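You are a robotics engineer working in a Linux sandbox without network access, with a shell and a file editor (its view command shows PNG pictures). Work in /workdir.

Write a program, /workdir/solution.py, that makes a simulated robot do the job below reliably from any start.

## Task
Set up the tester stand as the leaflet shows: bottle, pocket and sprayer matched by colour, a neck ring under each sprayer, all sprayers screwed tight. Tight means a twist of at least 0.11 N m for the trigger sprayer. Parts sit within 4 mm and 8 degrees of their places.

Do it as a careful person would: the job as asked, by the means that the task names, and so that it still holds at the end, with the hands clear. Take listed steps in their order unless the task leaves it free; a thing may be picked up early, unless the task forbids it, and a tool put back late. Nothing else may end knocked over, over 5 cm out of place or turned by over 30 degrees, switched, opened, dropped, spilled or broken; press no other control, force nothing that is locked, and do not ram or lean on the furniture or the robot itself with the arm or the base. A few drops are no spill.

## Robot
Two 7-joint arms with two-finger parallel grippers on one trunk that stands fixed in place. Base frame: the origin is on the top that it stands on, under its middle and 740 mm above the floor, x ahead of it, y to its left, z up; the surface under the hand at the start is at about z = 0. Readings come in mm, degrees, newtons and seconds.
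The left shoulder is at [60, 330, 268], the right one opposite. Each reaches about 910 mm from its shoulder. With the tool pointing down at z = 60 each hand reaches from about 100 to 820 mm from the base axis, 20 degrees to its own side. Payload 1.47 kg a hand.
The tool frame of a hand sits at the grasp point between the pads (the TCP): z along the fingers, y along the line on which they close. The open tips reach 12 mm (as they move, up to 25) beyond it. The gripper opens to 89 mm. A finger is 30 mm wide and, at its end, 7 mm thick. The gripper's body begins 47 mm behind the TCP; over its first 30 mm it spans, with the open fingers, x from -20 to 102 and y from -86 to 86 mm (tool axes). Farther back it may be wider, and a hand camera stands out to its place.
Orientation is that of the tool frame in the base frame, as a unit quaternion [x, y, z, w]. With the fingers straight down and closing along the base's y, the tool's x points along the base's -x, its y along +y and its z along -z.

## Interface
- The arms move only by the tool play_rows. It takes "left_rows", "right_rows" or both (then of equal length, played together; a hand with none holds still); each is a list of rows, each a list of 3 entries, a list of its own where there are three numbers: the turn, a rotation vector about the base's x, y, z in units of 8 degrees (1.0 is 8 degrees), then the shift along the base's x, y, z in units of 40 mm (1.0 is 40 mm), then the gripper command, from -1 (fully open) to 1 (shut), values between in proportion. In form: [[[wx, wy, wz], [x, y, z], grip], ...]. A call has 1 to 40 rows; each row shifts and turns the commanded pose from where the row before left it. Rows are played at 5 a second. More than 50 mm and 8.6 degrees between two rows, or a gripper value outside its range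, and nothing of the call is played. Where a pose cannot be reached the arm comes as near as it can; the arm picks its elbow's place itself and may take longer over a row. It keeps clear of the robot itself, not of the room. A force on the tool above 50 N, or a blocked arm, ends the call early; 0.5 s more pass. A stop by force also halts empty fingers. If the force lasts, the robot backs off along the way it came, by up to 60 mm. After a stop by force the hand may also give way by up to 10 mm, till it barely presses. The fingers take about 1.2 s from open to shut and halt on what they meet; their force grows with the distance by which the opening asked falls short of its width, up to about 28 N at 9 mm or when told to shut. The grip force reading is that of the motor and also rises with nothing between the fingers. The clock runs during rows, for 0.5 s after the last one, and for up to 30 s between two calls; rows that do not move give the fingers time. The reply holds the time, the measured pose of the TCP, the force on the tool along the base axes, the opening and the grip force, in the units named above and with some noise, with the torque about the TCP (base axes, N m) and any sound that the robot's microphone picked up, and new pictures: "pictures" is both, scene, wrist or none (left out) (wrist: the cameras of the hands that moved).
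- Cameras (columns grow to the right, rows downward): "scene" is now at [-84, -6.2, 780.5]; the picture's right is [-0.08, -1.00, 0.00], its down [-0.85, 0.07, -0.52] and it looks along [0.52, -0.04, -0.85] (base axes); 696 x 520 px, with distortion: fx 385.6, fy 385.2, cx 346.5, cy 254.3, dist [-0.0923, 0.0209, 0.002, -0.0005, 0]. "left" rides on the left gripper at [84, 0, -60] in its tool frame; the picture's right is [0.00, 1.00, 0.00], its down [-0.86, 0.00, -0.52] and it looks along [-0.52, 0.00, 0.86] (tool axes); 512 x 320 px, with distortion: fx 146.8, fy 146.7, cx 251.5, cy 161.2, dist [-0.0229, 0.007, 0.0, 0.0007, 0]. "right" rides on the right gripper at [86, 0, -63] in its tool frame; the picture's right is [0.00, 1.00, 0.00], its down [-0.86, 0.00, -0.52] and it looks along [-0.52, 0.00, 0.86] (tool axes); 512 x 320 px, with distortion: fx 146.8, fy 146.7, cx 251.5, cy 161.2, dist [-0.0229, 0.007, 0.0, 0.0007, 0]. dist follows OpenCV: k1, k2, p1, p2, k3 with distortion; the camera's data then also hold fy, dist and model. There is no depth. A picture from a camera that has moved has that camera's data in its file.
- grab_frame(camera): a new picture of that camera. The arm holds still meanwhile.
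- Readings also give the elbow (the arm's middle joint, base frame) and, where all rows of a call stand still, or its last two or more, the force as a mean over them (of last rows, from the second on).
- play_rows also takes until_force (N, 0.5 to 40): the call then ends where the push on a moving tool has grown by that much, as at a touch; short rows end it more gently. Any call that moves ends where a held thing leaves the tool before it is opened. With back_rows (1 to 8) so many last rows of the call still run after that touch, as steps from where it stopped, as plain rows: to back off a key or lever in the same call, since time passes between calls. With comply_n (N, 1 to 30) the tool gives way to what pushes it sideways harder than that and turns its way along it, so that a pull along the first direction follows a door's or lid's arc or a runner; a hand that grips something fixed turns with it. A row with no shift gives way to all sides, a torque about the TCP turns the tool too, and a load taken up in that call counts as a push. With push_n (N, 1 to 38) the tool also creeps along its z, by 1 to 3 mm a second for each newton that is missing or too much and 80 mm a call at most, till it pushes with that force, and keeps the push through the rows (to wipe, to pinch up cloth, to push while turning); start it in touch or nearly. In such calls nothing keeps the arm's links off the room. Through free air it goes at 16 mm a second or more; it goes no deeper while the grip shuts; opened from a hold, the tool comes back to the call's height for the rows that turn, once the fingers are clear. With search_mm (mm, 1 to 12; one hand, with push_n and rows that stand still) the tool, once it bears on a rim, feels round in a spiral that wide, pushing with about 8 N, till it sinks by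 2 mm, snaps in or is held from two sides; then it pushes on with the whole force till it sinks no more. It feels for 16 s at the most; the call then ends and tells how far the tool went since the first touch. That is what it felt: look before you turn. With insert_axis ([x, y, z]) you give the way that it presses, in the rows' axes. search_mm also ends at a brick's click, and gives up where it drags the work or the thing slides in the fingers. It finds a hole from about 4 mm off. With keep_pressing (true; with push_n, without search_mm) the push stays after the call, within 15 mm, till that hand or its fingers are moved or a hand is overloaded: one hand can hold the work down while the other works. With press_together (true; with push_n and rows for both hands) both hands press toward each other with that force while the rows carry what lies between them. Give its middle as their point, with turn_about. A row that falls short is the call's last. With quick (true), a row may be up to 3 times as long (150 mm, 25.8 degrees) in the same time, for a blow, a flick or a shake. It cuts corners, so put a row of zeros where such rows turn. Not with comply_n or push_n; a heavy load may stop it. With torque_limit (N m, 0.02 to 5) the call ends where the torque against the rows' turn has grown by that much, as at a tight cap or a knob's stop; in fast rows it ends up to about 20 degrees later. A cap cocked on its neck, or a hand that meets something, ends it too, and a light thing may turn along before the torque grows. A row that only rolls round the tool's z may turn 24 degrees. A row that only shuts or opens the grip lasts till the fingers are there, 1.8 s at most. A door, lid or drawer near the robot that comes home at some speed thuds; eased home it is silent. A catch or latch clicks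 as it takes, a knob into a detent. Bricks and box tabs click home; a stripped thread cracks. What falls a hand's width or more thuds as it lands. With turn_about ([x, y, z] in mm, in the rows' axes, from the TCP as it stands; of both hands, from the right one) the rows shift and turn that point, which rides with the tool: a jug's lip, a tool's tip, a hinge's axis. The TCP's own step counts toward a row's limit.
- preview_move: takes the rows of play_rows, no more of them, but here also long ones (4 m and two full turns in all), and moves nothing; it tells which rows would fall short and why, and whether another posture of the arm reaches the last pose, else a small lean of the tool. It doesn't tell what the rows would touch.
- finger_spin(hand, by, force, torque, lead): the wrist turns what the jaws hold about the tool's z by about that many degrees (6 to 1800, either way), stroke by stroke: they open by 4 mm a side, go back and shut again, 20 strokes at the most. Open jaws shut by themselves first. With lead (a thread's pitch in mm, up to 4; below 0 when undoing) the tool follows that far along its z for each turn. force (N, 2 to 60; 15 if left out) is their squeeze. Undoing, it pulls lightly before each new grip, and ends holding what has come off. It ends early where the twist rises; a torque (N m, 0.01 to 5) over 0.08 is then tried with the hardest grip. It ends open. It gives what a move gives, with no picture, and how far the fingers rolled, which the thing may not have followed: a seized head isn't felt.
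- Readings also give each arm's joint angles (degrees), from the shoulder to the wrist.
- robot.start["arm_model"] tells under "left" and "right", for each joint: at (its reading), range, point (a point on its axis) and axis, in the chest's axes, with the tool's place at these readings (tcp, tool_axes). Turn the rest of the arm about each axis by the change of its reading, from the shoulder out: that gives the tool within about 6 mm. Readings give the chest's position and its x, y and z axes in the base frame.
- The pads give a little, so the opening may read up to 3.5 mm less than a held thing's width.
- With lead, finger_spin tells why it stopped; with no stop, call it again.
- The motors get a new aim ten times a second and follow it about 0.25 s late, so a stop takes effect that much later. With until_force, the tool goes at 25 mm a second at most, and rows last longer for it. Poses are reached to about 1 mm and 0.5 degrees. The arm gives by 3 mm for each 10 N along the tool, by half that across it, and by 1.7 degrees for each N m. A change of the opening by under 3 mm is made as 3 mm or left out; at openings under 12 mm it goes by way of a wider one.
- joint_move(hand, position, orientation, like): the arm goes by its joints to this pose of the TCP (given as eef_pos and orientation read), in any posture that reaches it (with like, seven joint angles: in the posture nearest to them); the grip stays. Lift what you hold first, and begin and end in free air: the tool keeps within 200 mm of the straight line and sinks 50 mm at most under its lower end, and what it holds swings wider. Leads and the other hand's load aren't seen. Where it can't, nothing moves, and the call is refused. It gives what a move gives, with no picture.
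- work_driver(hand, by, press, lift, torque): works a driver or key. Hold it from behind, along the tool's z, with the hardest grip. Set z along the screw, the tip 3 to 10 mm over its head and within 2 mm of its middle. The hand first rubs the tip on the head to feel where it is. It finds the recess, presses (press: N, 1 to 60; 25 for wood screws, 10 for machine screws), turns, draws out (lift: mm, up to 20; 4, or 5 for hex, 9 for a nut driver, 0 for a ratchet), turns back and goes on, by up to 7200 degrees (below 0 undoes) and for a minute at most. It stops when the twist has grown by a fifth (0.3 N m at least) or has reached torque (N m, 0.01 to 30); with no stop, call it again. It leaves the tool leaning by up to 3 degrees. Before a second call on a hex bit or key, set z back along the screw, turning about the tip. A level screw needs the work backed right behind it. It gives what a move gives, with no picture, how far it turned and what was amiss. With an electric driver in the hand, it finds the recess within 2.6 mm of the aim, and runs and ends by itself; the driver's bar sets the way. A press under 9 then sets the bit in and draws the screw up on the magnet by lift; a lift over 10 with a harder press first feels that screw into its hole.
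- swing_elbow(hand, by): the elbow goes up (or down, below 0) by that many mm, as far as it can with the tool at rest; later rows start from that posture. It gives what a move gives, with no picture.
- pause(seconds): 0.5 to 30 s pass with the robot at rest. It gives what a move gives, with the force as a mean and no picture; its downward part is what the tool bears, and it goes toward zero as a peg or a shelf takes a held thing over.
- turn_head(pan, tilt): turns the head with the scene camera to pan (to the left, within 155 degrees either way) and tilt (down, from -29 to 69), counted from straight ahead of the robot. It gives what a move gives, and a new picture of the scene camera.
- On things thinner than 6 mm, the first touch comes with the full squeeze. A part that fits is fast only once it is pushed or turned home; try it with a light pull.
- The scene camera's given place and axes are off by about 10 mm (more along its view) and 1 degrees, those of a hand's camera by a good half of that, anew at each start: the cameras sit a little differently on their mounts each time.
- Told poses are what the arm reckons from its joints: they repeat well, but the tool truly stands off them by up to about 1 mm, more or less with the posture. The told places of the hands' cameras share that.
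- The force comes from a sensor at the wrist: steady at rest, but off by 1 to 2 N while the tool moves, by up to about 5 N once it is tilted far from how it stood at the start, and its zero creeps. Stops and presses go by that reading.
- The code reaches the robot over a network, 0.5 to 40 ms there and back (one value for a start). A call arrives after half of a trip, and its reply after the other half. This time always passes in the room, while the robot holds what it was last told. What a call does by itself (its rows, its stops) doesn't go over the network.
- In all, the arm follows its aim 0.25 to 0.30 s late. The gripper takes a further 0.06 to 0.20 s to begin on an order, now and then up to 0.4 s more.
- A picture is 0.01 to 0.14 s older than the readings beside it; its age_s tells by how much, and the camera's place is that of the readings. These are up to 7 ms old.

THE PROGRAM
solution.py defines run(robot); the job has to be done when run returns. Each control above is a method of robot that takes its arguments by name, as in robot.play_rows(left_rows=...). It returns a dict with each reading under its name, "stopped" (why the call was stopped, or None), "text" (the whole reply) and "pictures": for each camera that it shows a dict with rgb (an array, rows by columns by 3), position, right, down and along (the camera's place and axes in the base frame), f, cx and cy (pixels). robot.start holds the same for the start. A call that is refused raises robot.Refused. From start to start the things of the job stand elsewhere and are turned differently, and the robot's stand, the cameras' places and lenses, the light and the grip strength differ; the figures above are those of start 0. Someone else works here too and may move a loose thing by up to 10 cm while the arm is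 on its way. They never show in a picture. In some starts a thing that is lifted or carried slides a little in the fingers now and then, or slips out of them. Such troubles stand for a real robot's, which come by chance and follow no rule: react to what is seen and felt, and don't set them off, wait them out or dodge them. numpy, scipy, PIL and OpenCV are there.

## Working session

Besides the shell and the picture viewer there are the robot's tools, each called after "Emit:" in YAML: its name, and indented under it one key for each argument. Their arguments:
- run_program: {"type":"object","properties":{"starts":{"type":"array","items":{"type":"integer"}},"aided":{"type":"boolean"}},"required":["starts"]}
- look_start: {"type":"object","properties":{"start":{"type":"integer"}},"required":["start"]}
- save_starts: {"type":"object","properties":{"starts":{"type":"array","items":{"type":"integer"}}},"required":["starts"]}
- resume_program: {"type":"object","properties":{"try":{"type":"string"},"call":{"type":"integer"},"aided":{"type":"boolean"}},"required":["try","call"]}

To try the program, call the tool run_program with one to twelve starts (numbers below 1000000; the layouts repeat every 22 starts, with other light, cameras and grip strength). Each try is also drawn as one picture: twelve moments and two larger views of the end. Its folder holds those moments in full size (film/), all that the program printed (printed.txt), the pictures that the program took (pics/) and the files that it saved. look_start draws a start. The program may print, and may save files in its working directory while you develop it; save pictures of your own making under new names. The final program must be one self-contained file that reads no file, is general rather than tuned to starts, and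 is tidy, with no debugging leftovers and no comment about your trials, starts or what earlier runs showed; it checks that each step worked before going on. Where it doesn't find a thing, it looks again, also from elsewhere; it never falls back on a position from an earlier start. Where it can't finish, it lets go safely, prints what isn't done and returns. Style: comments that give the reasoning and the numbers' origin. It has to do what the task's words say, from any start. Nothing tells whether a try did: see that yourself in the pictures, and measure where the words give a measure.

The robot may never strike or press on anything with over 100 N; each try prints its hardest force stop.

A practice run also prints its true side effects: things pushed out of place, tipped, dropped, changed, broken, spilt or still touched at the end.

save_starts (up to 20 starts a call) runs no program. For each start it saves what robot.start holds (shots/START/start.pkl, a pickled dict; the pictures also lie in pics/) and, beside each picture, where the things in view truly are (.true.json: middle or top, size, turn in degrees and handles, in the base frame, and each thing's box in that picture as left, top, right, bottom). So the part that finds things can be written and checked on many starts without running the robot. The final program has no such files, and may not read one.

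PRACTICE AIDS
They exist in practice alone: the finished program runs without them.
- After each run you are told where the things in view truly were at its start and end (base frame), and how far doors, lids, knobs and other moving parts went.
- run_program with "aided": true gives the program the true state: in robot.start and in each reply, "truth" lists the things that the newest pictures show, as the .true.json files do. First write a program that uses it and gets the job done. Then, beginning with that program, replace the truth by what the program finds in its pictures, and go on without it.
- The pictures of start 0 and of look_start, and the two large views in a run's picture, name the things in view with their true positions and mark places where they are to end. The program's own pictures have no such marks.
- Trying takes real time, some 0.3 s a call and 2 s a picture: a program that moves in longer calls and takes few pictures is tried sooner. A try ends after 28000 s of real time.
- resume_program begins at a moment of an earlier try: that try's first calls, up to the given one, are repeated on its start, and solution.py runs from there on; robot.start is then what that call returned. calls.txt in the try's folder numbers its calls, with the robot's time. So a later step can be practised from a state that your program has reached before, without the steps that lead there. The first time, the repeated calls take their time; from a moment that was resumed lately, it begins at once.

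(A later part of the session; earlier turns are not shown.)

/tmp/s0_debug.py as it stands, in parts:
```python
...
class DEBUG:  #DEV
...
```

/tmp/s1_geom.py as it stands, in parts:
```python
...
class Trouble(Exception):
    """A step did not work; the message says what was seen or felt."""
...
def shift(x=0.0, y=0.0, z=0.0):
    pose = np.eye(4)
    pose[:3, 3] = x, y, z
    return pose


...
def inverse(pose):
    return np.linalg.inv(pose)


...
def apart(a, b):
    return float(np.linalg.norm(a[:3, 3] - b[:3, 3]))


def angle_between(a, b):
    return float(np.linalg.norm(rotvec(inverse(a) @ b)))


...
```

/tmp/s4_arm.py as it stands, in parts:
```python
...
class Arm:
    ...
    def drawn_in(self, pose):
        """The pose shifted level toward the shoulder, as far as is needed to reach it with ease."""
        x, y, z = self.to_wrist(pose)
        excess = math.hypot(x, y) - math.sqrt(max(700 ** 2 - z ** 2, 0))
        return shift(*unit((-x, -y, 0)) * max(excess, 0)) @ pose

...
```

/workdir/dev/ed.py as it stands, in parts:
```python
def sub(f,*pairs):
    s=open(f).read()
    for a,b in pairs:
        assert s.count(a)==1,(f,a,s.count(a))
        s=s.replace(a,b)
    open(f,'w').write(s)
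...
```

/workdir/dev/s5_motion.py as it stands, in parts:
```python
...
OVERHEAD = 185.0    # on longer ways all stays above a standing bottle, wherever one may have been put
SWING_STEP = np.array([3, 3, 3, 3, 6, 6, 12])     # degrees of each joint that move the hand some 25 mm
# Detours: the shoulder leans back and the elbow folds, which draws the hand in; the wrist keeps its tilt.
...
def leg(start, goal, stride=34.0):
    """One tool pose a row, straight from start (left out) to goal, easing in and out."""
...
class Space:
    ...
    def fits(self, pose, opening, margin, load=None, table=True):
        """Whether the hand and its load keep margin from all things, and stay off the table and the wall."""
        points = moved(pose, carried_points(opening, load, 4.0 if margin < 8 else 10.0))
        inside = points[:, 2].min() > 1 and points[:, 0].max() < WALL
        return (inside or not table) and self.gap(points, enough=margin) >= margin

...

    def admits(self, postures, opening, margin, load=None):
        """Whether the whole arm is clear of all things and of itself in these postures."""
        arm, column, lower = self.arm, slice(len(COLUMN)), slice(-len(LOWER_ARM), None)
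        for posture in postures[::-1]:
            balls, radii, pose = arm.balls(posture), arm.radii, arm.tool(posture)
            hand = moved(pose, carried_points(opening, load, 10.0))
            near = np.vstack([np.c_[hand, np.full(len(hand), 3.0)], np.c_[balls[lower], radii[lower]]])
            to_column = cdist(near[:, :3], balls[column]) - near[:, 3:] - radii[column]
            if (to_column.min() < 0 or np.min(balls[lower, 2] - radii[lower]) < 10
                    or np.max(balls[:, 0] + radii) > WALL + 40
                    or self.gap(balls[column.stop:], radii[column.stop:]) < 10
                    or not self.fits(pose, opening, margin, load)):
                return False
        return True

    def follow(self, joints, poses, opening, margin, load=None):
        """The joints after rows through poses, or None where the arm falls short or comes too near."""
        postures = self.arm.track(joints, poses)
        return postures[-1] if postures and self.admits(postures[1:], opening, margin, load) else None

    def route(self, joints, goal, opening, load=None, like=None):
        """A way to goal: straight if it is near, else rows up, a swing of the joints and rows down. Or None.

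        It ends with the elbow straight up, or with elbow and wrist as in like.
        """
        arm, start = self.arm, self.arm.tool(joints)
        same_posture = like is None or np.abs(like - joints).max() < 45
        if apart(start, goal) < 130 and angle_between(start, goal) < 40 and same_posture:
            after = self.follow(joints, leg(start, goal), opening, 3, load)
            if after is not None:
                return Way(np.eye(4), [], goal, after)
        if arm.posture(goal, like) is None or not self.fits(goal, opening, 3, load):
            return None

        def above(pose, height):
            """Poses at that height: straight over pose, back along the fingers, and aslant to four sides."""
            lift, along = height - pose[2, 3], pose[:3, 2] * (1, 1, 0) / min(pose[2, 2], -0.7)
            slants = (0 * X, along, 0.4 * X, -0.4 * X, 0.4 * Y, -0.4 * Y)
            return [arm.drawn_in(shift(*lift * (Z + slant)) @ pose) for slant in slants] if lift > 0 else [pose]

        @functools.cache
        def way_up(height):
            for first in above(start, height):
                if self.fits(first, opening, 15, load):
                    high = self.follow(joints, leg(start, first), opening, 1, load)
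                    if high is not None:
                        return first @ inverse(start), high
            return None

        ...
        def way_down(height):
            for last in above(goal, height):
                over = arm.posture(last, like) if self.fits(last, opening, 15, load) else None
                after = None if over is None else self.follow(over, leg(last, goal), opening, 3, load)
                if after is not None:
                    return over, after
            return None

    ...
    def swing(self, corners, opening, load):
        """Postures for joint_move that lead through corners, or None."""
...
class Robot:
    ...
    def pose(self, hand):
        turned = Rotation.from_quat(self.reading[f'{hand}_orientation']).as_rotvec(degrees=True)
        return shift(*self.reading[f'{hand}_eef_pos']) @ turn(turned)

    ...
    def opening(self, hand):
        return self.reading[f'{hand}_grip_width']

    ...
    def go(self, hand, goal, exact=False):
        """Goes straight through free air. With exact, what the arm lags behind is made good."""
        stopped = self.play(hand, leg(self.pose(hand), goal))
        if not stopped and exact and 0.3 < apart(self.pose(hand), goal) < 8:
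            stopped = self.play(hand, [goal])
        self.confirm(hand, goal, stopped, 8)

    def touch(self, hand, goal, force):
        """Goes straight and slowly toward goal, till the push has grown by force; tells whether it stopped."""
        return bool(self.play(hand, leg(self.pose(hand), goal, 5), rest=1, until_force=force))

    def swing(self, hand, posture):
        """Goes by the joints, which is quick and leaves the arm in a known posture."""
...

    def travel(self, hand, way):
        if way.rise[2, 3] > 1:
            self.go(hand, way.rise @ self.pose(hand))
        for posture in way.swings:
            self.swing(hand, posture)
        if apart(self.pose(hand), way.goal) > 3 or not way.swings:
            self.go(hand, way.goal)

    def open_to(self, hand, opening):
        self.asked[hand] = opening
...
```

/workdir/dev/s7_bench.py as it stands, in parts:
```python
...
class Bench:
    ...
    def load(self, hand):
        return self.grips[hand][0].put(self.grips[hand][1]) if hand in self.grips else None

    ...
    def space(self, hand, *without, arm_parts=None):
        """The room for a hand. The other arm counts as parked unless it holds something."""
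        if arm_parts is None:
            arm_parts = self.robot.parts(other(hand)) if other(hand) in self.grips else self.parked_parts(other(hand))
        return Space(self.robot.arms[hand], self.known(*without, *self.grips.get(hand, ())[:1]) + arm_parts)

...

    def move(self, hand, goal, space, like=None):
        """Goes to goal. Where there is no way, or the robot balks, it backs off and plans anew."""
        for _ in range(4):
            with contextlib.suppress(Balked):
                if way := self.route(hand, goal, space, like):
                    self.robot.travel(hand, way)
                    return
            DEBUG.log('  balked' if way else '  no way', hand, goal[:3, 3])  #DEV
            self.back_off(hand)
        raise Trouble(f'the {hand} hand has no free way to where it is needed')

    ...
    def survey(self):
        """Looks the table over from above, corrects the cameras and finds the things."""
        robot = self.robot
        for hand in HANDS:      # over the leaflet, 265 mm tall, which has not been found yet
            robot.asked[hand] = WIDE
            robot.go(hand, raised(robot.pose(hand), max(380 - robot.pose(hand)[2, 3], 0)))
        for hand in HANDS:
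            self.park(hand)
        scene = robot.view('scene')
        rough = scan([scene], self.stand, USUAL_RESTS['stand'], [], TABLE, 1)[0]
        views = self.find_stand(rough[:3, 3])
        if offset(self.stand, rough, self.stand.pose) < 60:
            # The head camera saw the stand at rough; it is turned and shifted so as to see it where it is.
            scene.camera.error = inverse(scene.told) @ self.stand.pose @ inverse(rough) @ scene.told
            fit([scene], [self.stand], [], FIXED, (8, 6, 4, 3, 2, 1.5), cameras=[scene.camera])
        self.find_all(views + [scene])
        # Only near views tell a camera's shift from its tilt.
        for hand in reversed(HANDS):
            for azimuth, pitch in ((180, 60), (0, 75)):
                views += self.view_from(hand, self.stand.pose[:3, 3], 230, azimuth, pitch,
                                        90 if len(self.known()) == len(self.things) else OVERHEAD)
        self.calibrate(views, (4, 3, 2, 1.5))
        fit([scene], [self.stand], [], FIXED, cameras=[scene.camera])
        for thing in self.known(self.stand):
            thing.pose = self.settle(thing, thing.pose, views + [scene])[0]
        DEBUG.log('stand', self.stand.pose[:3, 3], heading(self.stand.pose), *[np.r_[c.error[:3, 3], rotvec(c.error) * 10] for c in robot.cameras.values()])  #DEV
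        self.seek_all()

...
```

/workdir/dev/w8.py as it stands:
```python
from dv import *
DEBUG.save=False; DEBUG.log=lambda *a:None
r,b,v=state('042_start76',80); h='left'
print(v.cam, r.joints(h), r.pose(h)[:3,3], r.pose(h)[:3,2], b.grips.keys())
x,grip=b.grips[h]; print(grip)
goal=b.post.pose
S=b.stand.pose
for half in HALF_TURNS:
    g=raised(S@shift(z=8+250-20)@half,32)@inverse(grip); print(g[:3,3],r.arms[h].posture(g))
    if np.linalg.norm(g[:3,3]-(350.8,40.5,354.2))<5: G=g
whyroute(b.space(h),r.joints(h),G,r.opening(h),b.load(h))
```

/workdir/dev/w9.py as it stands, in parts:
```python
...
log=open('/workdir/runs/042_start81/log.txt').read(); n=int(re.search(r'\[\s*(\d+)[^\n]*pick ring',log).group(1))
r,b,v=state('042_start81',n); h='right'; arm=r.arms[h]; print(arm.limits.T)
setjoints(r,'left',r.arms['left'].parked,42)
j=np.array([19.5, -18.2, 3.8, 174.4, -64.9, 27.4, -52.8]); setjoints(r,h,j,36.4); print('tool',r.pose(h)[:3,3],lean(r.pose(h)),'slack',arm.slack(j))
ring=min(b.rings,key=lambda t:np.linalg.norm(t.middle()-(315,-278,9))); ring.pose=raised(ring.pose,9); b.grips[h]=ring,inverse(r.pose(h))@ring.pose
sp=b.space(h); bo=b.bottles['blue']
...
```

```bash
cd /workdir/dev; cat s4_arm.py; cat ed.py sm.sh lg.sh; cat s0_debug.py; cat regs.py; cat mc3.py
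```

```text
from s1_geom import *  #DEV

# ---------------------------------------------------------------- the robot's build

WIDE = 88.8             # the gripper's full opening
LENS = np.array([85.0, 0.0, -61.0])     # the hand camera's place and line of sight in the tool frame
SIGHT = unit([-0.52, 0.0, 0.86])

# Balls that enclose the right arm (the left is its mirror image): the last joint that moves each, its
# middle with all joints at zero and counted from the arm's foot, and its radius. They are sized on the
# arm's outline in the pictures. The lower arm and the hand can swing against the column.
COLUMN = ([(0, (0, 0, 0), 70)] + [(0, (0, 0, z), 55) for z in (55, 100, 145)] + [(0, (0, 20, 200), 60)]
          + [(0, (0, y, 268), 62) for y in (0, 60)] + [(1, (0, y, 335), 58) for y in (0, 50)])
UPPER_ARM = ([(1, (0, 0, z), 56) for z in (390, 440)] + [(2, (15, y, 495), 58) for y in (-25, 25)]
             + [(2, (52, y, 560), 62) for y in (-55, 0, 55)] + [(3, (5, y, 625), 58) for y in (-30, 30)])
LOWER_ARM = ([(3, (-25, 0, z), 52) for z in (685, 735, 785)]
             + [(4, (-25, y, z), 52) for y in (-35, 35) for z in (845, 902)]
             + [(5, (-65, 0, 902), 52), (5, (-101, 0, 902), 52), (5, (-101, 0, 950), 50), (6, (-101, 0, 995), 48)])
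BALLS = COLUMN + UPPER_ARM + LOWER_ARM
# The head camera's mast: its foot, its bracket, the pole that leans back and the head.
MAST = Thing('mast', Shape(('robot', rod(112, 0, 60)), ('robot', block(180, 60, 45, 105, -35)),
                           ('robot', solid(oblong(44, 40, 100), oblong(44, 40, 700, -120))),
                           ('robot', block(150, 130, 680, 860, -95))), shift())


def tip_depth(opening):
    """How far the fingertips stand beyond the TCP. They swing on links, from 12 mm when open up to 25."""
    return math.sqrt(55 ** 2 - (opening / 2 - 8.9) ** 2) - 30


@functools.lru_cache(None)
def hand_shape(opening):
    """The gripper at a whole number of mm of opening, with the hump on its back, its camera and the bracket."""
    tip, pad, knuckle = tip_depth(opening), opening / 2, 42 + (WIDE - opening) / 12
    parts = [solid(rounded(78, 100, 36, -150, 2), rounded(70, 108, 26, -95, 2), rounded(42, 90, 12, -47, 2))]
    for side in (1, -1):
        parts.append(solid(*(oblong(a, outer - inner, tip - back, 0, side * (pad + (inner + outer) / 2))
                             for a, inner, outer, back in ((34, 30 - pad, knuckle, 84), (34, 6, knuckle, 62),
                                                           (34, 0, 26, 42), (30, 0, 12, 34), (30, 0, 11, 9),
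                                                           (28, 0, 7, 0)))))
    parts += [block(25, 38, -120, -81, -42.5), block(36, 36, -82, -44, 86),
              slab([(30, -150), (55, -150), (100, -82), (75, -82)], 20)]
    return Shape(*(('robot', rings) for rings in parts))


@functools.lru_cache(None)
def ball_shape(radius):
    return Shape(('robot', ball(radius)))


class Arm:
    """Kinematics from the robot's own arm model."""

    def __init__(self, hand, start):
        model, chest = start['arm_model'][hand], np.array(start['chest position'])
        self.hand, self.side = hand, 1 if hand == 'left' else -1
        self.reference, self.limits = np.array(model['at']), np.array(model['range'])
        self.points, self.axes = model['point'] + chest, unit(model['axis'])
        self.foot = self.points[0] * (1, 1, 0)
        self.tcp = shift(*(model['tcp'] + chest)) @ turn(Rotation.from_matrix(
            np.transpose(model['tool_axes'])).as_rotvec(degrees=True))
        zero = inverse(self.links(np.zeros(7)))
        self.carrier = np.array([link for link, _, _ in BALLS])
        self.middles = np.array([moved(zero[link], self.foot + (x, -self.side * y, z)) for link, (x, y, z), _ in BALLS])
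        self.radii = np.array([radius for _, _, radius in BALLS], float)
        # Parked, the arm points outward with its hand 400 mm up and its last joint in mid range.
        self.parked = np.array([-80.0, -12.0, 0.0, 97.0, 0.0, 95.0, 0.0])

    def links(self, joints):
        """How each link has moved from the posture in which the model was given."""
        steps = np.tile(np.eye(4), (7, 1, 1))
        steps[:, :3, :3] = Rotation.from_rotvec(self.axes * np.radians(joints - self.reference)[:, None]).as_matrix()
        steps[:, :3, 3] = self.points - np.einsum('nij,nj->ni', steps[:, :3, :3], self.points)
        return np.array(list(itertools.accumulate(steps, np.matmul)))

    def tool(self, joints):
        return self.links(joints)[6] @ self.tcp

    def balls(self, joints):
        links = self.links(joints)[self.carrier]
        return np.einsum('nij,nj->ni', links[:, :3, :3], self.middles) + links[:, :3, 3]

    def slack(self, joints):
        """Above 0 where all joints keep 5 degrees from their limits and the elbow 15 from straight (23 degrees)."""
        return min(np.min(np.ptp(self.limits, axis=1) / 2 - np.abs(joints - self.limits.mean(1))) - 5, joints[3] - 38)

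    def solve(self, joints, pose, least_slack=0.0, free=np.ones(7), rounds=6):
        """Joints near these that reach pose, or None. Like the robot in its rows, it moves the joints least."""
        for _ in range(rounds):
            links = self.links(joints)
            tool = links[6] @ self.tcp
            spin = pose[:3, :3] @ tool[:3, :3].T
            # 200 mm count as much as one radian.
            error = np.r_[(pose[:3, 3] - tool[:3, 3]) / 200, (spin - spin.T)[(2, 0, 1), (1, 2, 0)] / 2]
            if error @ error < 1e-5 and np.trace(spin) > 2:
                return joints if self.slack(joints) > least_slack else None
            axes = np.einsum('nij,nj->ni', links[:, :3, :3], self.axes)
            points = np.einsum('nij,nj->ni', links[:, :3, :3], self.points) + links[:, :3, 3]
            rates = np.c_[np.cross(axes, tool[:3, 3] - points) / 200, axes] * free[:, None]
            change = np.degrees(rates @ np.linalg.solve(rates.T @ rates + 1e-4 * np.eye(6), error))
            joints = wrap(joints + change * min(1, 25 / max(np.abs(change).max(), 1e-9)))
        return None

    def to_wrist(self, pose):
        """From the shoulder, 268 mm up, to the wrist, 247 mm behind the TCP."""
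        return moved(pose, (0, 0, -247)) - self.foot - 268 * Z

    def drawn_in(self, pose):
        """The pose shifted level toward the shoulder, as far as is needed to reach it with ease."""
        x, y, z = self.to_wrist(pose)
        excess = math.hypot(x, y) - math.sqrt(max(700 ** 2 - z ** 2, 0))
        return shift(*unit((-x, -y, 0)) * max(excess, 0)) @ pose

    def guess(self, pose, middle=(10, 0, 100, 0, 70)):
        """Joints to solve from: the first and the last point the arm and the hand, middle gives the five between."""
        x, y, _ = self.to_wrist(pose)
        joints = np.array([math.degrees(math.atan2(y, x)) * self.axes[0, 2], *middle, 0])
        joints[6] = heading(inverse(self.tool(joints)) @ pose) * -self.side
        return joints

    def posture(self, pose, like=None):
        """The joints that reach pose with the elbow straight up, or with elbow and wrist as in like. Or None."""
        if np.linalg.norm(self.to_wrist(pose)) > 730:       # beyond the straight arm
            return None
        start = self.guess(pose) if like is None else like
        return self.solve(start, pose, free=np.array([1, 1, 0, 1, 1, 1, 1]), rounds=25)

    def odd_postures(self, pose):
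        """Other joints that reach a pose near the arm's foot.

        An elbow that leans bridges the gap in the last joint's turn. A wrist that is turned over has its
        offset of 101 mm inward, so the elbow need not fold so far.
        """
        if np.linalg.norm(self.to_wrist(pose)) > 400:
            return []
        middles = ([(15, aside, 150, 0, 70) for aside in (25, -25, 50, -50)]
                   + [(0, 0, 150, roll, -30) for roll in (140, -140)])
        postures = (self.posture(pose, self.guess(pose, middle)) for middle in middles)
        return [joints for joints in postures if joints is not None]

    def track(self, joints, poses):
        """The postures that follow poses from joints on, or None."""
        postures = [joints]
        for pose in poses:
            postures.append(self.solve(postures[-1], pose, min(self.slack(joints) - 1, 0)))
            if postures[-1] is None:
                return None
        return postures

    def parts(self, joints, tool, opening, swell=0):
        """The arm, thicker by swell all round, and its hand as things."""
        return [Thing('hand', hand_shape(round(opening)), tool),
                *(Thing('arm', ball_shape(radius + swell), shift(*middle))
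                  for middle, radius in zip(self.balls(joints), self.radii))]
def sub(f,*pairs):
    s=open(f).read()
    for a,b in pairs:
        assert s.count(a)==1,(f,a,s.count(a))
        s=s.replace(a,b)
    open(f,'w').write(s)
def between(f,a,b,new):
    s=open(f).read(); i=s.index(a); j=s.index(b,i) if b else len(s)
    open(f,'w').write(s[:i]+new+s[j:])
#!/bin/bash
# sm.sh RUN-prefix : short summary of the unusual events
for d in /workdir/runs/$1*; do echo "== $(basename $d) $(grep -c ' placed ' $d/log.txt) placed, pressed $(grep -c ' pressed ' $d/log.txt), twist $(grep -B1 ' placed .* sprayer' $d/log.txt | grep tighten | awk '{printf "%.0f/%.2f ", $(NF-2), $(NF-1)}') $(tail -1 $d/log.txt | cut -c1-12)"
grep -E 'TROUBLE|dropped|balked|no way|back off|set down' $d/log.txt | sed -e 's/  */ /g; s/\[ /[/g; s/ \]/]/g' | cut -c1-${W:-200} | head -${2:-12}
awk '/ stand \[/{f=1} f && / find /' $d/log.txt | sed -e 's/  */ /g; s/\[ /[/g; s/ \]/]/g' | cut -c1-170 | head -${3:-4}
done
#!/bin/bash
# lg.sh RUN [tail] [grep -v pattern]
grep '^\[' /workdir/runs/$1/log.txt | grep -v -E "${3:-\] find}" | sed -e 's/  */ /g; s/\[ /[/g; s/ \]/]/g' | cut -c1-${W:-170} | tail -${2:-40}
import pickle as _pickle, time as _time, sys  #DEV
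class DEBUG:  #DEV
    truth = []; n = 0; tag = ''; save = True; t0 = _time.time()  #DEV
    @classmethod  #DEV
    def snap(c, cam, pic, last, robot):  #DEV
        if c.save: _pickle.dump(dict(pic=pic, state=c.state(robot), truth=c.truth, last={k: v for k, v in last.items() if k not in ('pictures', 'text')}), open(f'snap{c.n:03d}_{cam}_{c.tag}.pkl', 'wb'))  #DEV
        c.n += 1  #DEV
    @classmethod  #DEV
    def state(c, robot):  #DEV
        b = c.bench; b.known()  #DEV
        return dict(poses=[t.pose for t in b.things], cams={k: v.error for k, v in robot.cameras.items()}, grips={h: (b.things.index(t), g) for h, (t, g) in b.grips.items()}, fixed=[b.things.index(t) for t in b.fixed], asked=dict(robot.asked), grasp=c.hands.grasp and tuple(c.hands.grasp), screwed={b.things.index(t): a for t, a in c.job.screwed.items()}, start={k: robot.controls.start[k] for k in ('arm_model', 'chest position')})  #DEV
    @classmethod  #DEV
    def log(c, *a):  #DEV
        import numpy  #DEV
        print(f'[{c.n:3d} {_time.time() - c.t0:4.0f}s]', *(numpy.array2string(x, precision=2 if abs(x).max() < 3 else 1, suppress_small=True) if isinstance(x, numpy.ndarray) else f'{x:.2f}' if isinstance(x, float) else x for x in a), file=open('log.txt', 'a'))  #DEV
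        c.left -= a[0] == 'placed'  #DEV
        if c.left == 0: c.left = -1; raise DEBUG.Enough()  #DEV
    left = -1; survey_only = False; seen = []  #DEV
    class Enough(Exception): pass  #DEV
    @classmethod  #DEV
    def off(c, robot, thing):  #DEV
        import numpy  #DEV
        t = [numpy.array(t['centre']) for t in c.truth if thing.kind in t['name']]  #DEV
        return '' if not t else 'off ' + numpy.array2string(min((thing.middle() - p for p in t), key=numpy.linalg.norm), precision=1, suppress_small=True)  #DEV
    saved = None  #DEV
    @classmethod  #DEV
    def wrap(c, controls):  #DEV
        if c.saved is None: return controls  #DEV
        import base64  #DEV
        c.saved = _pickle.loads(base64.b64decode(c.saved))  #DEV
        class Proxy:  #DEV
            start = {**controls.start, **c.saved['start']}  #DEV
            def __getattr__(self, name): return getattr(controls, name)  #DEV
        return Proxy()  #DEV
    @classmethod  #DEV
    def restore(c, job):  #DEV
        s, b = c.saved, job.bench  #DEV
        if s is None: return  #DEV
        import numpy  #DEV
        A = lambda p: None if p is None else numpy.array(p)  #DEV
        c.n = s['n']; b.survey = lambda: None  #DEV
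        for t, p in zip(b.things, s['poses']): t.pose = A(p)  #DEV
        for k, e in s['cams'].items(): job.robot.cameras[k].error = A(e)  #DEV
        b.grips = {h: (b.things[i], A(g)) for h, (i, g) in s['grips'].items()}; b.fixed = {b.things[i] for i in s['fixed']}  #DEV
        job.robot.asked = s['asked']; job.screwed = {b.things[i]: a for i, a in s.get('screwed', {}).items()}; job.hands.grasp = s['grasp'] and Grasp(A(s['grasp'][0]), *s['grasp'][1:])  #DEV
# the survey's search again, offline: regs.py RUN...
from dv import *
import sys,json,os
DEBUG.save=False
def rep(*a):
    if os.environ.get('V') and re.search(os.environ['V'],a[1]): print(a[1],a[2],a[3],np.array2string(a[4],precision=2))
    if a[0]=='find': Q.setdefault(a[1],[]).append(a[4])
DEBUG.log=rep
for run in sys.argv[1:]:
    log=open(f'/workdir/runs/{run}/log.txt').read(); n=int(re.search(r'\[\s*(\d+)[^\n]*find leaflet',log).group(1)); st=int(re.search(r'start(\d+)',run).group(1))
    r,b,_=state(run,n+1); V=[]; T={}
    for k in range(n):
        f=glob.glob(f'/workdir/runs/{run}/snap{k:03d}*')[0]; d=pickle.load(open(f,'rb')); r.reading=d['last']; cam=f.split('/')[-1].split('_')[1]
        V.append(View(d['pic'],r.cameras[cam],r.parts(*HANDS)))
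        for x in d['truth']: T[x['name'],tuple(np.round(np.array(x['centre'])/3))]=x
    for t in b.things[1:]: t.pose=None
    Q={}; t0=time.time(); b.find_all(V[1:]+V[:1]); o=[]
    for t in b.things[2:]:
        tr=[np.array(x['centre']) for x in T.values() if t.kind in x['name']]
        if t.pose is None: o.append(t.name+' MISSING')
        elif tr and (e:=min(np.linalg.norm(t.middle()-p) for p in tr))>3.5: o.append(f'{t.name} {e:.1f}')
    low=[(k,round(float(max(q.max() for q in v)),2)) for k,v in Q.items() if max(q.max() for q in v)<0.55]
    Q['rack']=Q['rack'][-1:]
    hang=[t.name for t in b.last_seen]
    print(run,'%.0fs'%(time.time()-t0),'rack',None if b.rack.pose is None else (b.rack.pose[:2,3].round(1).tolist(),round(wrap(heading(b.rack.pose),180),1)),round(float(Q['rack'][0].max()),2),'again',hang,o,low,flush=True)
# things that lie against the rack or the stand
from mc import *
DEBUG.save=False; DEBUG.log=lambda *a:None
def case3(kind,seed):
    g=np.random.default_rng(seed); st=(0,3,4,5,7,8,9,10,11,12,13)[seed%11]; r,b=first(st)
    x=stage(b,{'bottle':g.integers(4),'ring':4+g.integers(4),'sprayer':8+g.integers(4),'post':12,'sign':13}[kind])
    sp=Space(None,b.known(x)+[MAST]+[Thing('f',Shape(('robot',rod(128,0,200))),shift(*a.foot)) for a in r.arms.values()]); fx=Space(None,[b.stand,b.rack])
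    while True:
        c=(b.stand,b.rack)[g.integers(2) if kind in('sprayer','ring') else 0].pose[:3,3]; p=c+g.uniform(-200,200,3)*(1,1,0)
        R=rests_of(x); up=X if kind=='post' else R[g.integers(len(R))][0]
        q=turn(Z,g.uniform(0,360))@resting(x.shape,up); q=shift(*(p-x.put(q).middle()*(1,1,0)))@q; P=x.put(q).points()
        l=moved(inverse(b.stand.pose),P)
        if sp.gap(P)>1.5 and fx.gap(P)<6 and not np.any((np.abs(l[:,0])<97)&(np.abs(l[:,1])<115)&(l[:,2]<8)) and np.abs(p-b.stand.pose[:3,3])[:2].max()>100: break
    x.pose=q; return r,b,Hands(b),x,st
if __name__=='__main__':
    kind=sys.argv[1]; bad=0; T=time.time()
    for seed in range(int(sys.argv[2]),int(sys.argv[3])):
        r,b,H,x,st=case3(kind,seed); t0=time.time()
        if not any(any(H.with_a_way(h,x,H.picks(h,x))) for h in b.hands_for(x.middle())):
            N=H.in_the_way(x); bad+=not N
            print(kind,seed,'from stand',(x.middle()-b.stand.pose[:3,3])[:2],'from rack',(x.middle()-b.rack.pose[:3,3])[:2],'axis',x.pose[:3,2],'picks',[len(H.picks(h,x)) for h in HANDS],'freed' if N else 'STUCK','%.0fs'%(time.time()-t0),flush=True)
    print(kind,'stuck',bad,'time %.0f'%(time.time()-T))
```

```bash
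cd /workdir/dev; cat s1_geom.py s2_shapes.py
```

```text
"""Sets up the tester stand in the leaflet's order: bottles, neck rings, sprayers, post, sign.

There is no depth, so each thing is known by a model of its shape. It is found by sliding that model
through the colours of several pictures, and measured by fitting its outline to their edges. The same
models keep the arms clear of everything. A thing is looked at again just before it is gripped, as it
may have been moved, and in the fingers over its place, as it may have slid. The last of each way is
made by touch. What lies so that it cannot be placed in one grasp is handed to the other hand.

Lengths are in mm, angles in degrees, forces in N and torques in N m. A pose is a 4 x 4 matrix.
"""
from s0_debug import *  #DEV
import collections
import contextlib
import functools
import itertools
import math

import cv2
import numpy as np
from scipy.spatial import cKDTree
from scipy.spatial.distance import cdist
from scipy.spatial.transform import Rotation

X, Y, Z = np.eye(3)
HANDS = ('left', 'right')
COLOURS = ('white', 'red', 'green', 'blue')     # the leaflet's order: front row first


class Trouble(Exception):
    """A step did not work; the message says what was seen or felt."""


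class HemmedIn(Trouble):
    """No hand can get at a thing."""


class Balked(Trouble):
    """The robot would not go all the way, as it keeps clear of itself; nothing was touched."""


# ---------------------------------------------------------------- geometry

def unit(v):
    v = np.asarray(v, float)
    return v / np.maximum(np.linalg.norm(v, axis=-1, keepdims=True), 1e-12)


def shift(x=0.0, y=0.0, z=0.0):
    pose = np.eye(4)
    pose[:3, 3] = x, y, z
    return pose


def turn(axis, angle=1.0):
    pose = np.eye(4)
    pose[:3, :3] = Rotation.from_rotvec(np.multiply(axis, angle), degrees=True).as_matrix()
    return pose


def inverse(pose):
    return np.linalg.inv(pose)


def moved(pose, points):
    return np.asarray(points, float) @ pose[:3, :3].T + pose[:3, 3]


def rotvec(pose):
    return Rotation.from_matrix(pose[..., :3, :3]).as_rotvec(degrees=True)


def twist(step):
    """The small motion (three shifts, three turns) as a pose."""
    return shift(*step[:3]) @ turn(step[3:])


def at(point, pose):
    """The orientation of pose, put at point."""
    pose = pose.copy()
    pose[:3, 3] = point
    return pose


def wrap(angle, period=360.0):
    return (angle + period / 2) % period - period / 2


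def ramp(value, zero, one):
    return np.clip((value - zero) / (one - zero), 0, 1)


def heading(pose):
    return math.degrees(math.atan2(pose[1, 0], pose[0, 0]))


def lean(pose):
    return math.degrees(math.acos(np.clip(pose[2, 2], -1, 1)))


def apart(a, b):
    return float(np.linalg.norm(a[:3, 3] - b[:3, 3]))


def angle_between(a, b):
    return float(np.linalg.norm(rotvec(inverse(a) @ b)))


DOWN = turn(Y, 180)     # the tool pointing down, its camera on the robot's side


# ---------------------------------------------------------------- surfaces

# How the materials look, as (red, green, blue) over the table's own colour in that picture.
LOOKS = {'table': (1.0, 1.0, 1.0), 'white': (1.0, 1.0, 1.08), 'red': (0.72, 0.18, 0.16),
         'green': (0.14, 0.55, 0.36), 'blue': (0.15, 0.38, 0.75), 'yellow': (0.98, 0.8, 0.16),
         'slate': (0.42, 0.44, 0.5), 'steel': (0.88, 0.9, 0.94), 'post': (0.65, 0.66, 0.66),
         'paper': (1.0, 1.0, 0.97), 'dark': (0.15, 0.15, 0.15), 'print': (0.9, 0.9, 0.9), 'robot': (0.5, 0.5, 0.5)}
MATERIAL = {name: index for index, name in enumerate(LOOKS)}


def oblong(a, b, z, x=0.0, y=0.0):
    return np.array([[x + i * a / 2, y + j * b / 2, z] for i, j in ((1, -1), (1, 1), (-1, 1), (-1, -1))])


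def rounded(a, b, radius, z, count=6):
    corners = []
    for quarter, (i, j) in enumerate(((1, 1), (-1, 1), (-1, -1), (1, -1))):
        t = (quarter + (np.arange(count) + 0.5) / count) * math.pi / 2
        corners.append(np.c_[i * (a / 2 - radius) + radius * np.cos(t),
                             j * (b / 2 - radius) + radius * np.sin(t), np.full(count, z)])
    return np.vstack(corners)


def circle(diameter, z, count=6):
    return rounded(diameter, diameter, diameter / 2, z, count)


def solid(*rings):
    """The rings of a loft with both ends closed."""
    rings = np.array(rings, float)
    ends = np.broadcast_to(rings.mean(1, keepdims=True), rings.shape)
    return np.concatenate([ends[:1], rings, ends[-1:]])


def hollow(*rings):
    """The rings of a loft that closes on itself, as a pipe's wall does."""
    return np.array(rings + rings[:2], float)


def block(a, b, z0, z1, x=0.0, y=0.0):
    return solid(oblong(a, b, z0, x, y), oblong(a, b, z1, x, y))


def rod(diameter, z0, z1, count=6):
    return solid(circle(diameter, z0, count), circle(diameter, z1, count))


def ball(radius):
    return solid(*(circle(2 * radius * math.cos(t), radius * math.sin(t), 3) for t in np.linspace(-1.3, 1.3, 6)))


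def slab(outline, widths):
    """An anticlockwise outline in x and z, made as thick along y as widths says at each corner."""
    (x, z), half = np.transpose(outline), np.broadcast_to(widths, len(outline)) / 2
    return solid(np.c_[x, half, z], np.c_[x, -half, z])


class Shape:
    """Lofted surfaces: parts are (material, rings), or (one material a band, rings)."""

    def __init__(self, *parts):
        quads, edges, materials, first, faces = [], [], [], 0, 0
        for material, rings in parts:
            bands, around = len(rings) - 1, rings.shape[1]
            here = first + np.arange(rings.size // 3).reshape(-1, around)
            ahead = np.roll(here, -1, 1)
            face = faces + np.arange(bands * around).reshape(bands, around)
            quads.append(np.stack([here[:-1], ahead[:-1], ahead[1:], here[1:]], -1).reshape(-1, 4))
            edges.append(np.stack([here[1:-1], ahead[1:-1], face[:-1], face[1:]], -1).reshape(-1, 4))
            edges.append(np.stack([here[:-1], here[1:], np.roll(face, 1, 1), face], -1).reshape(-1, 4))
            names = [material] * bands if isinstance(material, str) else material
            materials.append(np.repeat([MATERIAL[name] for name in names], around))
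            first, faces = first + here.size, faces + face.size
        self.corners = np.vstack([rings.reshape(-1, 3) for _, rings in parts])
        self.edges, self.material = np.vstack(edges), np.concatenate(materials)
        self.quads = self.corners[np.vstack(quads)]
        self.centres = self.quads.mean(1)
        self.normals = unit(np.cross(self.quads[:, 2] - self.quads[:, 0], self.quads[:, 3] - self.quads[:, 1]))
        a, b = self.edges[:, 2], self.edges[:, 3]
        self.creased = ((self.normals[a] * self.normals[b]).sum(1) < 0.8) | (self.material[a] != self.material[b])
        self.middle = (self.corners.min(0) + self.corners.max(0)) / 2
        self.radius = np.linalg.norm(self.corners - self.middle, axis=1).max()
        self.clouds = {}

    def cloud(self, pitch):
        """Points on the surface about pitch apart, with their normals and materials."""
        if pitch not in self.clouds:
            points, face = [], []
            for index, (a, b, c, d) in enumerate(self.quads):
                s, t = (np.linspace(0, 1, 2 + int(max(np.linalg.norm(one), np.linalg.norm(two)) / pitch))
                        for one, two in ((b - a, c - d), (d - a, c - b)))
                s, t = (grid.reshape(-1, 1) for grid in np.meshgrid(s, t))
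                points.append((a + (b - a) * s) * (1 - t) + (d + (c - d) * s) * t)
                face += [index] * len(s)
            points, face = np.vstack(points), np.array(face)
            keep = np.unique(np.round(points / pitch), axis=0, return_index=True)[1]
            self.clouds[pitch] = points[keep], self.normals[face[keep]], self.material[face[keep]]
        return self.clouds[pitch]

    def hit(self, eye, rays):
        """How far each unit ray from eye goes to the surface, and the material that it meets."""
        depth, material = np.full(len(rays), np.inf), np.zeros(len(rays), int)
        to_middle = self.middle - eye
        beyond = to_middle @ to_middle - self.radius ** 2
        near = np.flatnonzero(rays @ to_middle > (math.sqrt(beyond) if beyond > 0 else -np.inf))
        height = ((self.centres - eye) * self.normals).sum(1)
        front = np.flatnonzero(height < 0)
        if len(near) and len(front):
            quads = self.quads[front] - eye
            sides = np.cross(np.roll(quads, -1, 1), quads)
            inside = np.all([rays[near] @ sides[:, k].T >= 0 for k in range(4)], 0)
            ray, face = np.nonzero(inside)
            ray, face = near[ray], front[face]
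            way = height[face] / np.minimum((rays[ray] * self.normals[face]).sum(1), -1e-9)
            order = np.argsort(-way)        # the nearest hit of a ray is written last
            depth[ray[order]], material[ray[order]] = way[order], self.material[face[order]]
        return depth, material


class Thing:
    def __init__(self, kind, shape, pose=None, colour=None):
        self.kind, self.shape, self.pose, self.colour = kind, shape, pose, colour
        self.name = f'{colour} {kind}' if colour in COLOURS and kind != 'sign' else kind

    def put(self, pose):
        """The same thing at another pose."""
        return Thing(self.kind, self.shape, pose, self.colour)

    def points(self, pitch=None):
        """Points all over its surface; large smooth things, which are given a wide berth, get fewer."""
        pitch = pitch or (12.0 if self.kind in ('arm', 'mast', 'leaflet') else 4.0)
        return moved(self.pose, self.shape.cloud(pitch)[0])

    def middle(self):
        return moved(self.pose, self.shape.middle)


def cast(eye, rays, things):
    """Depth and material along unit rays from eye; what meets nothing counts as table."""
    depth, material = np.full(len(rays), np.inf), np.zeros(len(rays), int)
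    for thing in things:
        turned = thing.pose[:3, :3]
        way, met = thing.shape.hit((eye - thing.pose[:3, 3]) @ turned, rays @ turned)
        nearer = way < depth
        depth[nearer], material[nearer] = way[nearer], met[nearer]
    return depth, material

from s1_geom import *  #DEV

# ---------------------------------------------------------------- the things
# Sizes are measured from close pictures. Each thing's frame is the one it has on the finished
# stand, whose x runs from the front row to the back row.

SEATS = {'white': (-58, -58, 8), 'red': (-58, 58, 8), 'green': (58, -58, 38), 'blue': (58, 58, 38)}
POCKET_DEPTH, SOCKET_FLOOR, SOCKET_DEPTH = 33.7, 8.0, 36.6
SHOULDER, MOUTH = 126.0, 159.5      # heights on a bottle
TUBE, HEAD_TOP = 108.0, 54.0        # below and above the rim of a sprayer's collar
POST_LENGTH, SIGN_DEPTH = 250.0, 20.0
RACK_TOP, RACK_HOLES = 122.5, (-90, -30, 30, 90)


def pocket(a, b, depth, seat):
    """Walls 3.6 mm thick round an opening of a by b, bevelled inward at the top."""
    return hollow(oblong(a, b, 0), oblong(a + 7.2, b + 7.2, 0), oblong(a + 7.6, b + 7.6, depth),
                  oblong(a, b, depth - 3)) + seat


def stand_shape():
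    return Shape(('slate', block(195, 230, 0, 8)), ('slate', block(70, 208, 8, 38, 58.7)),
                 ('steel', pocket(17.4, 17.4, SOCKET_DEPTH, (0, 0, SOCKET_FLOOR))),
                 *((colour, pocket(45.6, 65.9, POCKET_DEPTH, seat)) for colour, seat in SEATS.items()))


def rack_shape():
    parts = [('steel', block(40, 250, 110.5, RACK_TOP))]
    for y in (-118, 118):
        parts += [('steel', block(40, 13, 4, 110.5, 0, y)), ('steel', block(70, 22, 0, 4, 0, y))]
    parts += [('dark', rod(9.7, RACK_TOP - 1, RACK_TOP + 0.1, 3) + (0, y, 0)) for y in RACK_HOLES]
    return Shape(*parts)


def leaflet_shape():
    """A board that leans back by 29 degrees, with the dark view from above at its lower right."""
    return Shape(('dark', moved(turn(Y, 29), block(4, 91, 26, 106, 0, -151))),
                 ('paper', moved(turn(Y, 29), block(3, 420, 0, 303))))


def bottle_shape(colour):
    body = solid(rounded(39, 60.5, 10, 0), rounded(42, 63.4, 11, 3), rounded(42, 63.4, 11, 95), circle(42, SHOULDER))
    neck = solid(circle(24, SHOULDER), circle(24, MOUTH), circle(18, MOUTH))
    return Shape((colour, body), ([colour] * 3 + ['dark'], neck), ('print', block(43, 39, 52, 91)))


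def ring_shape():
    return Shape(('yellow', hollow(circle(33, 0), circle(40.7, 0), circle(34.5, 18), circle(26.3, 18))))


def sprayer_shape(colour):
    head = [(-33.5, 36.6), (-14.6, 29.5), (19.2, 27.7), (29.7, 31.7), (27.6, 43.5), (14.1, HEAD_TOP), (-34, HEAD_TOP)]
    trigger = [(-28.7, 31), (-32, 8.8), (-40.1, -8.6), (-38, -9.8), (-27.9, 8.4), (-21, 31)]
    return Shape((colour, slab(head, 25.2)), (colour, rod(31.5, 0.5, 16.5)), ('white', rod(18, 16.5, 28, 3)),
                 ('white', rod(4.2, -TUBE, 0.5, 2)), ('white', slab(trigger, 10.5)),
                 ('white', block(12.4, 15.5, 38.2, 52.8, -40.2)))


def post_shape():
    return Shape(('post', block(16, 16, -POST_LENGTH / 2, POST_LENGTH / 2)))


def sign_shape():
    return Shape(('red', block(4.6, 130, 25, 89)), ('red', block(24.7, 24.7, 0, 25)))
```

```bash
cd /workdir/dev; export OMP_NUM_THREADS=1; mkdir -p old/v11; cp s?_*.py old/v11/; python - <<'E'
from ed import *
sub('s5_motion.py',
("SWING_STEP = np", "CLOSE = 7.0         # a way that leads nearer than this to something is gone by touch: twice what a thing may be off\nSWING_STEP = np"),
('''    def admits(self, postures''','''    def tight_spots(self, start, goal, opening, margin, load):
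        """The poses on a straight way at which the hand or its load is within margin of something."""
        return [pose for pose in leg(start, goal, 6) if not self.fits(pose, opening, margin, load, table=False)]

    def admits(self, postures'''),
('''        same_posture = like is None or np.abs(like - joints).max() < 45
        if apart(start, goal) < 130 and angle_between(start, goal) < 40 and same_posture:
''','''
        def free(low, high, margin):
            """The first 10 mm do not count, as the hand may have work to do close by something."""
            return all(apart(low, pose) < 10 for pose in self.tight_spots(low, high, opening, margin, load))

        same_posture = like is None or np.abs(like - joints).max() < 45
        if apart(start, goal) < 130 and angle_between(start, goal) < 40 and same_posture and free(start, goal, 3):
'''),
('''            """Poses at that height: straight over pose, back along the fingers, and aslant to four sides."""
            lift, along = height - pose[2, 3], pose[:3, 2] * (1, 1, 0) / min(pose[2, 2], -0.7)
            slants = (0 * X, along, 0.4 * X, -0.4 * X, 0.4 * Y, -0.4 * Y)
            return [arm.drawn_in(shift(*lift * (Z + slant)) @ pose) for slant in slants] if lift > 0 else [pose]
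''','''            """Poses at that height with a free way to pose, roomy ones first: straight over it, or aslant."""
            lift, along = height - pose[2, 3], pose[:3, 2] * (1, 1, 0) / min(pose[2, 2], -0.7)
            slants = (0 * X, along, 0.4 * X, -0.4 * X, 0.4 * Y, -0.4 * Y)
            highs = [arm.drawn_in(shift(*lift * (Z + slant)) @ pose) for slant in slants] if lift > 0 else [pose]
            highs = [high for high in highs if self.fits(high, opening, 15, load)]
            for margin in (CLOSE, 4, 2):
                for high in highs[:]:
                    if free(pose, high, margin):
                        highs = [each for each in highs if each is not high]
                        yield high
'''),
('''                if self.fits(first, opening, 15, load):
                    high = self.follow(joints, leg(start, first), opening, 1, load)
                    if high is not None:
                        return first @ inverse(start), high
''','''                high = self.follow(joints, leg(start, first), opening, 1, load)
                if high is not None:
                    return first @ inverse(start), high
'''),
("over = arm.posture(last, like) if self.fits(last, opening, 15, load) else None","over = arm.posture(last, like)"),
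('''    def travel(self, hand, way):
        if way.rise[2, 3] > 1:
            self.go(hand, way.rise @ self.pose(hand))
        for posture in way.swings:
            self.swing(hand, posture)
        if apart(self.pose(hand), way.goal) > 3 or not way.swings:
            self.go(hand, way.goal)

''',''))
sub('s7_bench.py',
('''    def move(self, hand, goal, space, like=None):
''','''    def glide(self, hand, goal, space):
        """Goes straight, and by touch where that leads close by something."""
        robot = self.robot
        if tight := space.tight_spots(robot.pose(hand), goal, robot.opening(hand), CLOSE, self.load(hand)):
            DEBUG.log('  by touch', hand, robot.pose(hand)[:3, 3], tight[0][:3, 3], tight[-1][:3, 3], goal[:3, 3])  #DEV
            if apart(robot.pose(hand), tight[0]) > 20:
                robot.go(hand, tight[0])
            if robot.touch(hand, tight[-1], 8):
                raise Trouble(f'the {hand} hand was stopped on its way')
        robot.go(hand, goal)

    def move(self, hand, goal, space, like=None):
'''),
('''        for _ in range(4):
            with contextlib.suppress(Balked):
                if way := self.route(hand, goal, space, like):
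                    self.robot.travel(hand, way)
                    return
''','''        robot = self.robot
        for _ in range(4):
            with contextlib.suppress(Balked):
                if way := self.route(hand, goal, space, like):
                    if way.rise[2, 3] > 1:
                        self.glide(hand, way.rise @ robot.pose(hand), space)
                    for posture in way.swings:
                        robot.swing(hand, posture)
                    if apart(robot.pose(hand), goal) > 3 or not way.swings:
                        self.glide(hand, goal, space)
                    return
'''))
E
grep -n "robot.travel" s?_*.py; time python w9.py; time python w8.py
```

```text
[[-175. -116. -175.   -3. -175.  -95. -175.]
 [ 175.  118.  175.  181.  175.  178.  175.]]
tool [ 310.1 -273.9   41.1] 151.9358378562319 slack 1.5999999999999943
0 [  0.   82.4 206. ]
45 [  0.   82.4 206. ]
135 [  0.   94.4 236. ]
180 [  0.   82.4 206. ]
225 [  0.   82.4 206. ]
270 [  0.   82.4 206. ]
315 [  0.   82.4 206. ]
[ 310.1 -269.9   50.9] [ 21.9 -21.4   3.6 174.8 -59.1  29.4 -57.2] gap 7.5
[ 310.1 -262.1   70.5] [ 26.4 -27.    3.3 174.8 -49.7  34.2 -64. ] gap 6.8
[ 310.1 -250.3  100. ] [ 31.9 -33.3   3.1 173.1 -40.5  42.  -70.1] gap 3.5
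[ 310.1 -238.5  129.4] [ 35.7 -37.3   3.5 170.  -34.9  49.3 -73.5] gap 9.0
[ 310.1 -226.8  158.8] [ 38.3 -39.6   4.2 166.1 -31.2  55.6 -75.8] gap 15.5
[ 310.1 -215.   188.3] [ 40.  -40.6   5.2 161.6 -28.4  61.2 -77.4] gap inf
[ 310.1 -203.2  217.7] [ 41.  -40.6   6.2 156.7 -26.4  66.3 -78.6] gap 28.9
[ 310.1 -195.4  237.3] [ 41.5 -40.2   6.9 153.3 -25.3  69.4 -79.4] gap inf
[ 310.1 -191.4  247.2] [ 41.7 -40.    7.2 151.5 -24.8  71.  -79.7] gap inf
fine [ 7.6  7.4  7.3  7.   6.8  5.9  5.   3.9  3.5  4.5  5.7  8.   9.  12.3 16.  16.1 15.5 16.3 20.4 26.1  inf  inf 28.3 27.5 28.9  inf  inf  inf  inf  inf]
[ 328.8 -274.8  131.6] 156.18239459912377 2.307377643221027
scene [121.6 -37.6  10.8 138.7 -17.6 129.  -29.6] [ 59.9 230.3 343.9] [ 0.7  0.4 -0.6] dict_keys(['left'])
[[ 0.   0.6 -0.8 63.2]
 [ 1.   0.   0.   0. ]
 [ 0.  -0.8 -0.6 56.6]
 [ 0.   0.   0.   1. ]]
[350.3  60.7 354.2] [ 18.3 -34.5   0.  143.5  59.8  64.6  83.7]
[350.3  39.6 354.2] [ 62.   24.6   0.   73.1 -30.3 130.1 -37.5]
goal [350.3  39.6 354.2] [ 62.   24.6   0.   73.1 -30.3 130.1 -37.5] True
 h 269 [ 62.   24.6   0.   73.1 -30.3 130.1 -37.5] True False
   swing 3/23 [113.5 -29.1   9.3 129.7 -19.3 129.1 -30.7] column 49 arm -1 (ball 26) hand 60.5 at [-43.9  20.  429.4] zmin 279 xmax 122
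 h 309 [ 62.   24.6   0.   73.1 -30.3 130.1 -37.5] True False
   swing 3/23 [113.5 -29.1   9.3 129.7 -19.3 129.1 -30.7] column 49 arm -1 (ball 26) hand 60.5 at [-43.9  20.  429.4] zmin 279 xmax 122
 h 349 [ 62.   24.6   0.   73.1 -30.3 130.1 -37.5] True False
   swing 3/23 [113.5 -29.1   9.3 129.1 -19.5 129.8 -31. ] column 50 arm -1 (ball 26) hand 61.0 at [-43.9  20.  429.4] zmin 284 xmax 122
 h 389 [ 62.5  25.8   0.   65.8 -32.8 135.4 -41.2] True True
   swing 3/23 [113.6 -28.4   9.2 122.3 -21.6 135.5 -33.8] column 63 arm -2 (ball 26) hand 63.5 at [-50.9  20.  464.7] zmin 323 xmax 123
 h 439 [ 63.4  29.9   0.   52.1 -38.6 143.8 -48.8] True True
   swing 3/25 [114.5 -26.9   9.2 113.3 -24.9 142.6 -37.8] column 85 arm 2 (ball 26) hand 69.5 at [-60.4  20.  511.8] zmin 373 xmax 124
real	0m12.011s
user	0m11.559s
sys	0m0.084s

real	0m1.606s
user	0m1.494s
sys	0m0.085s
```

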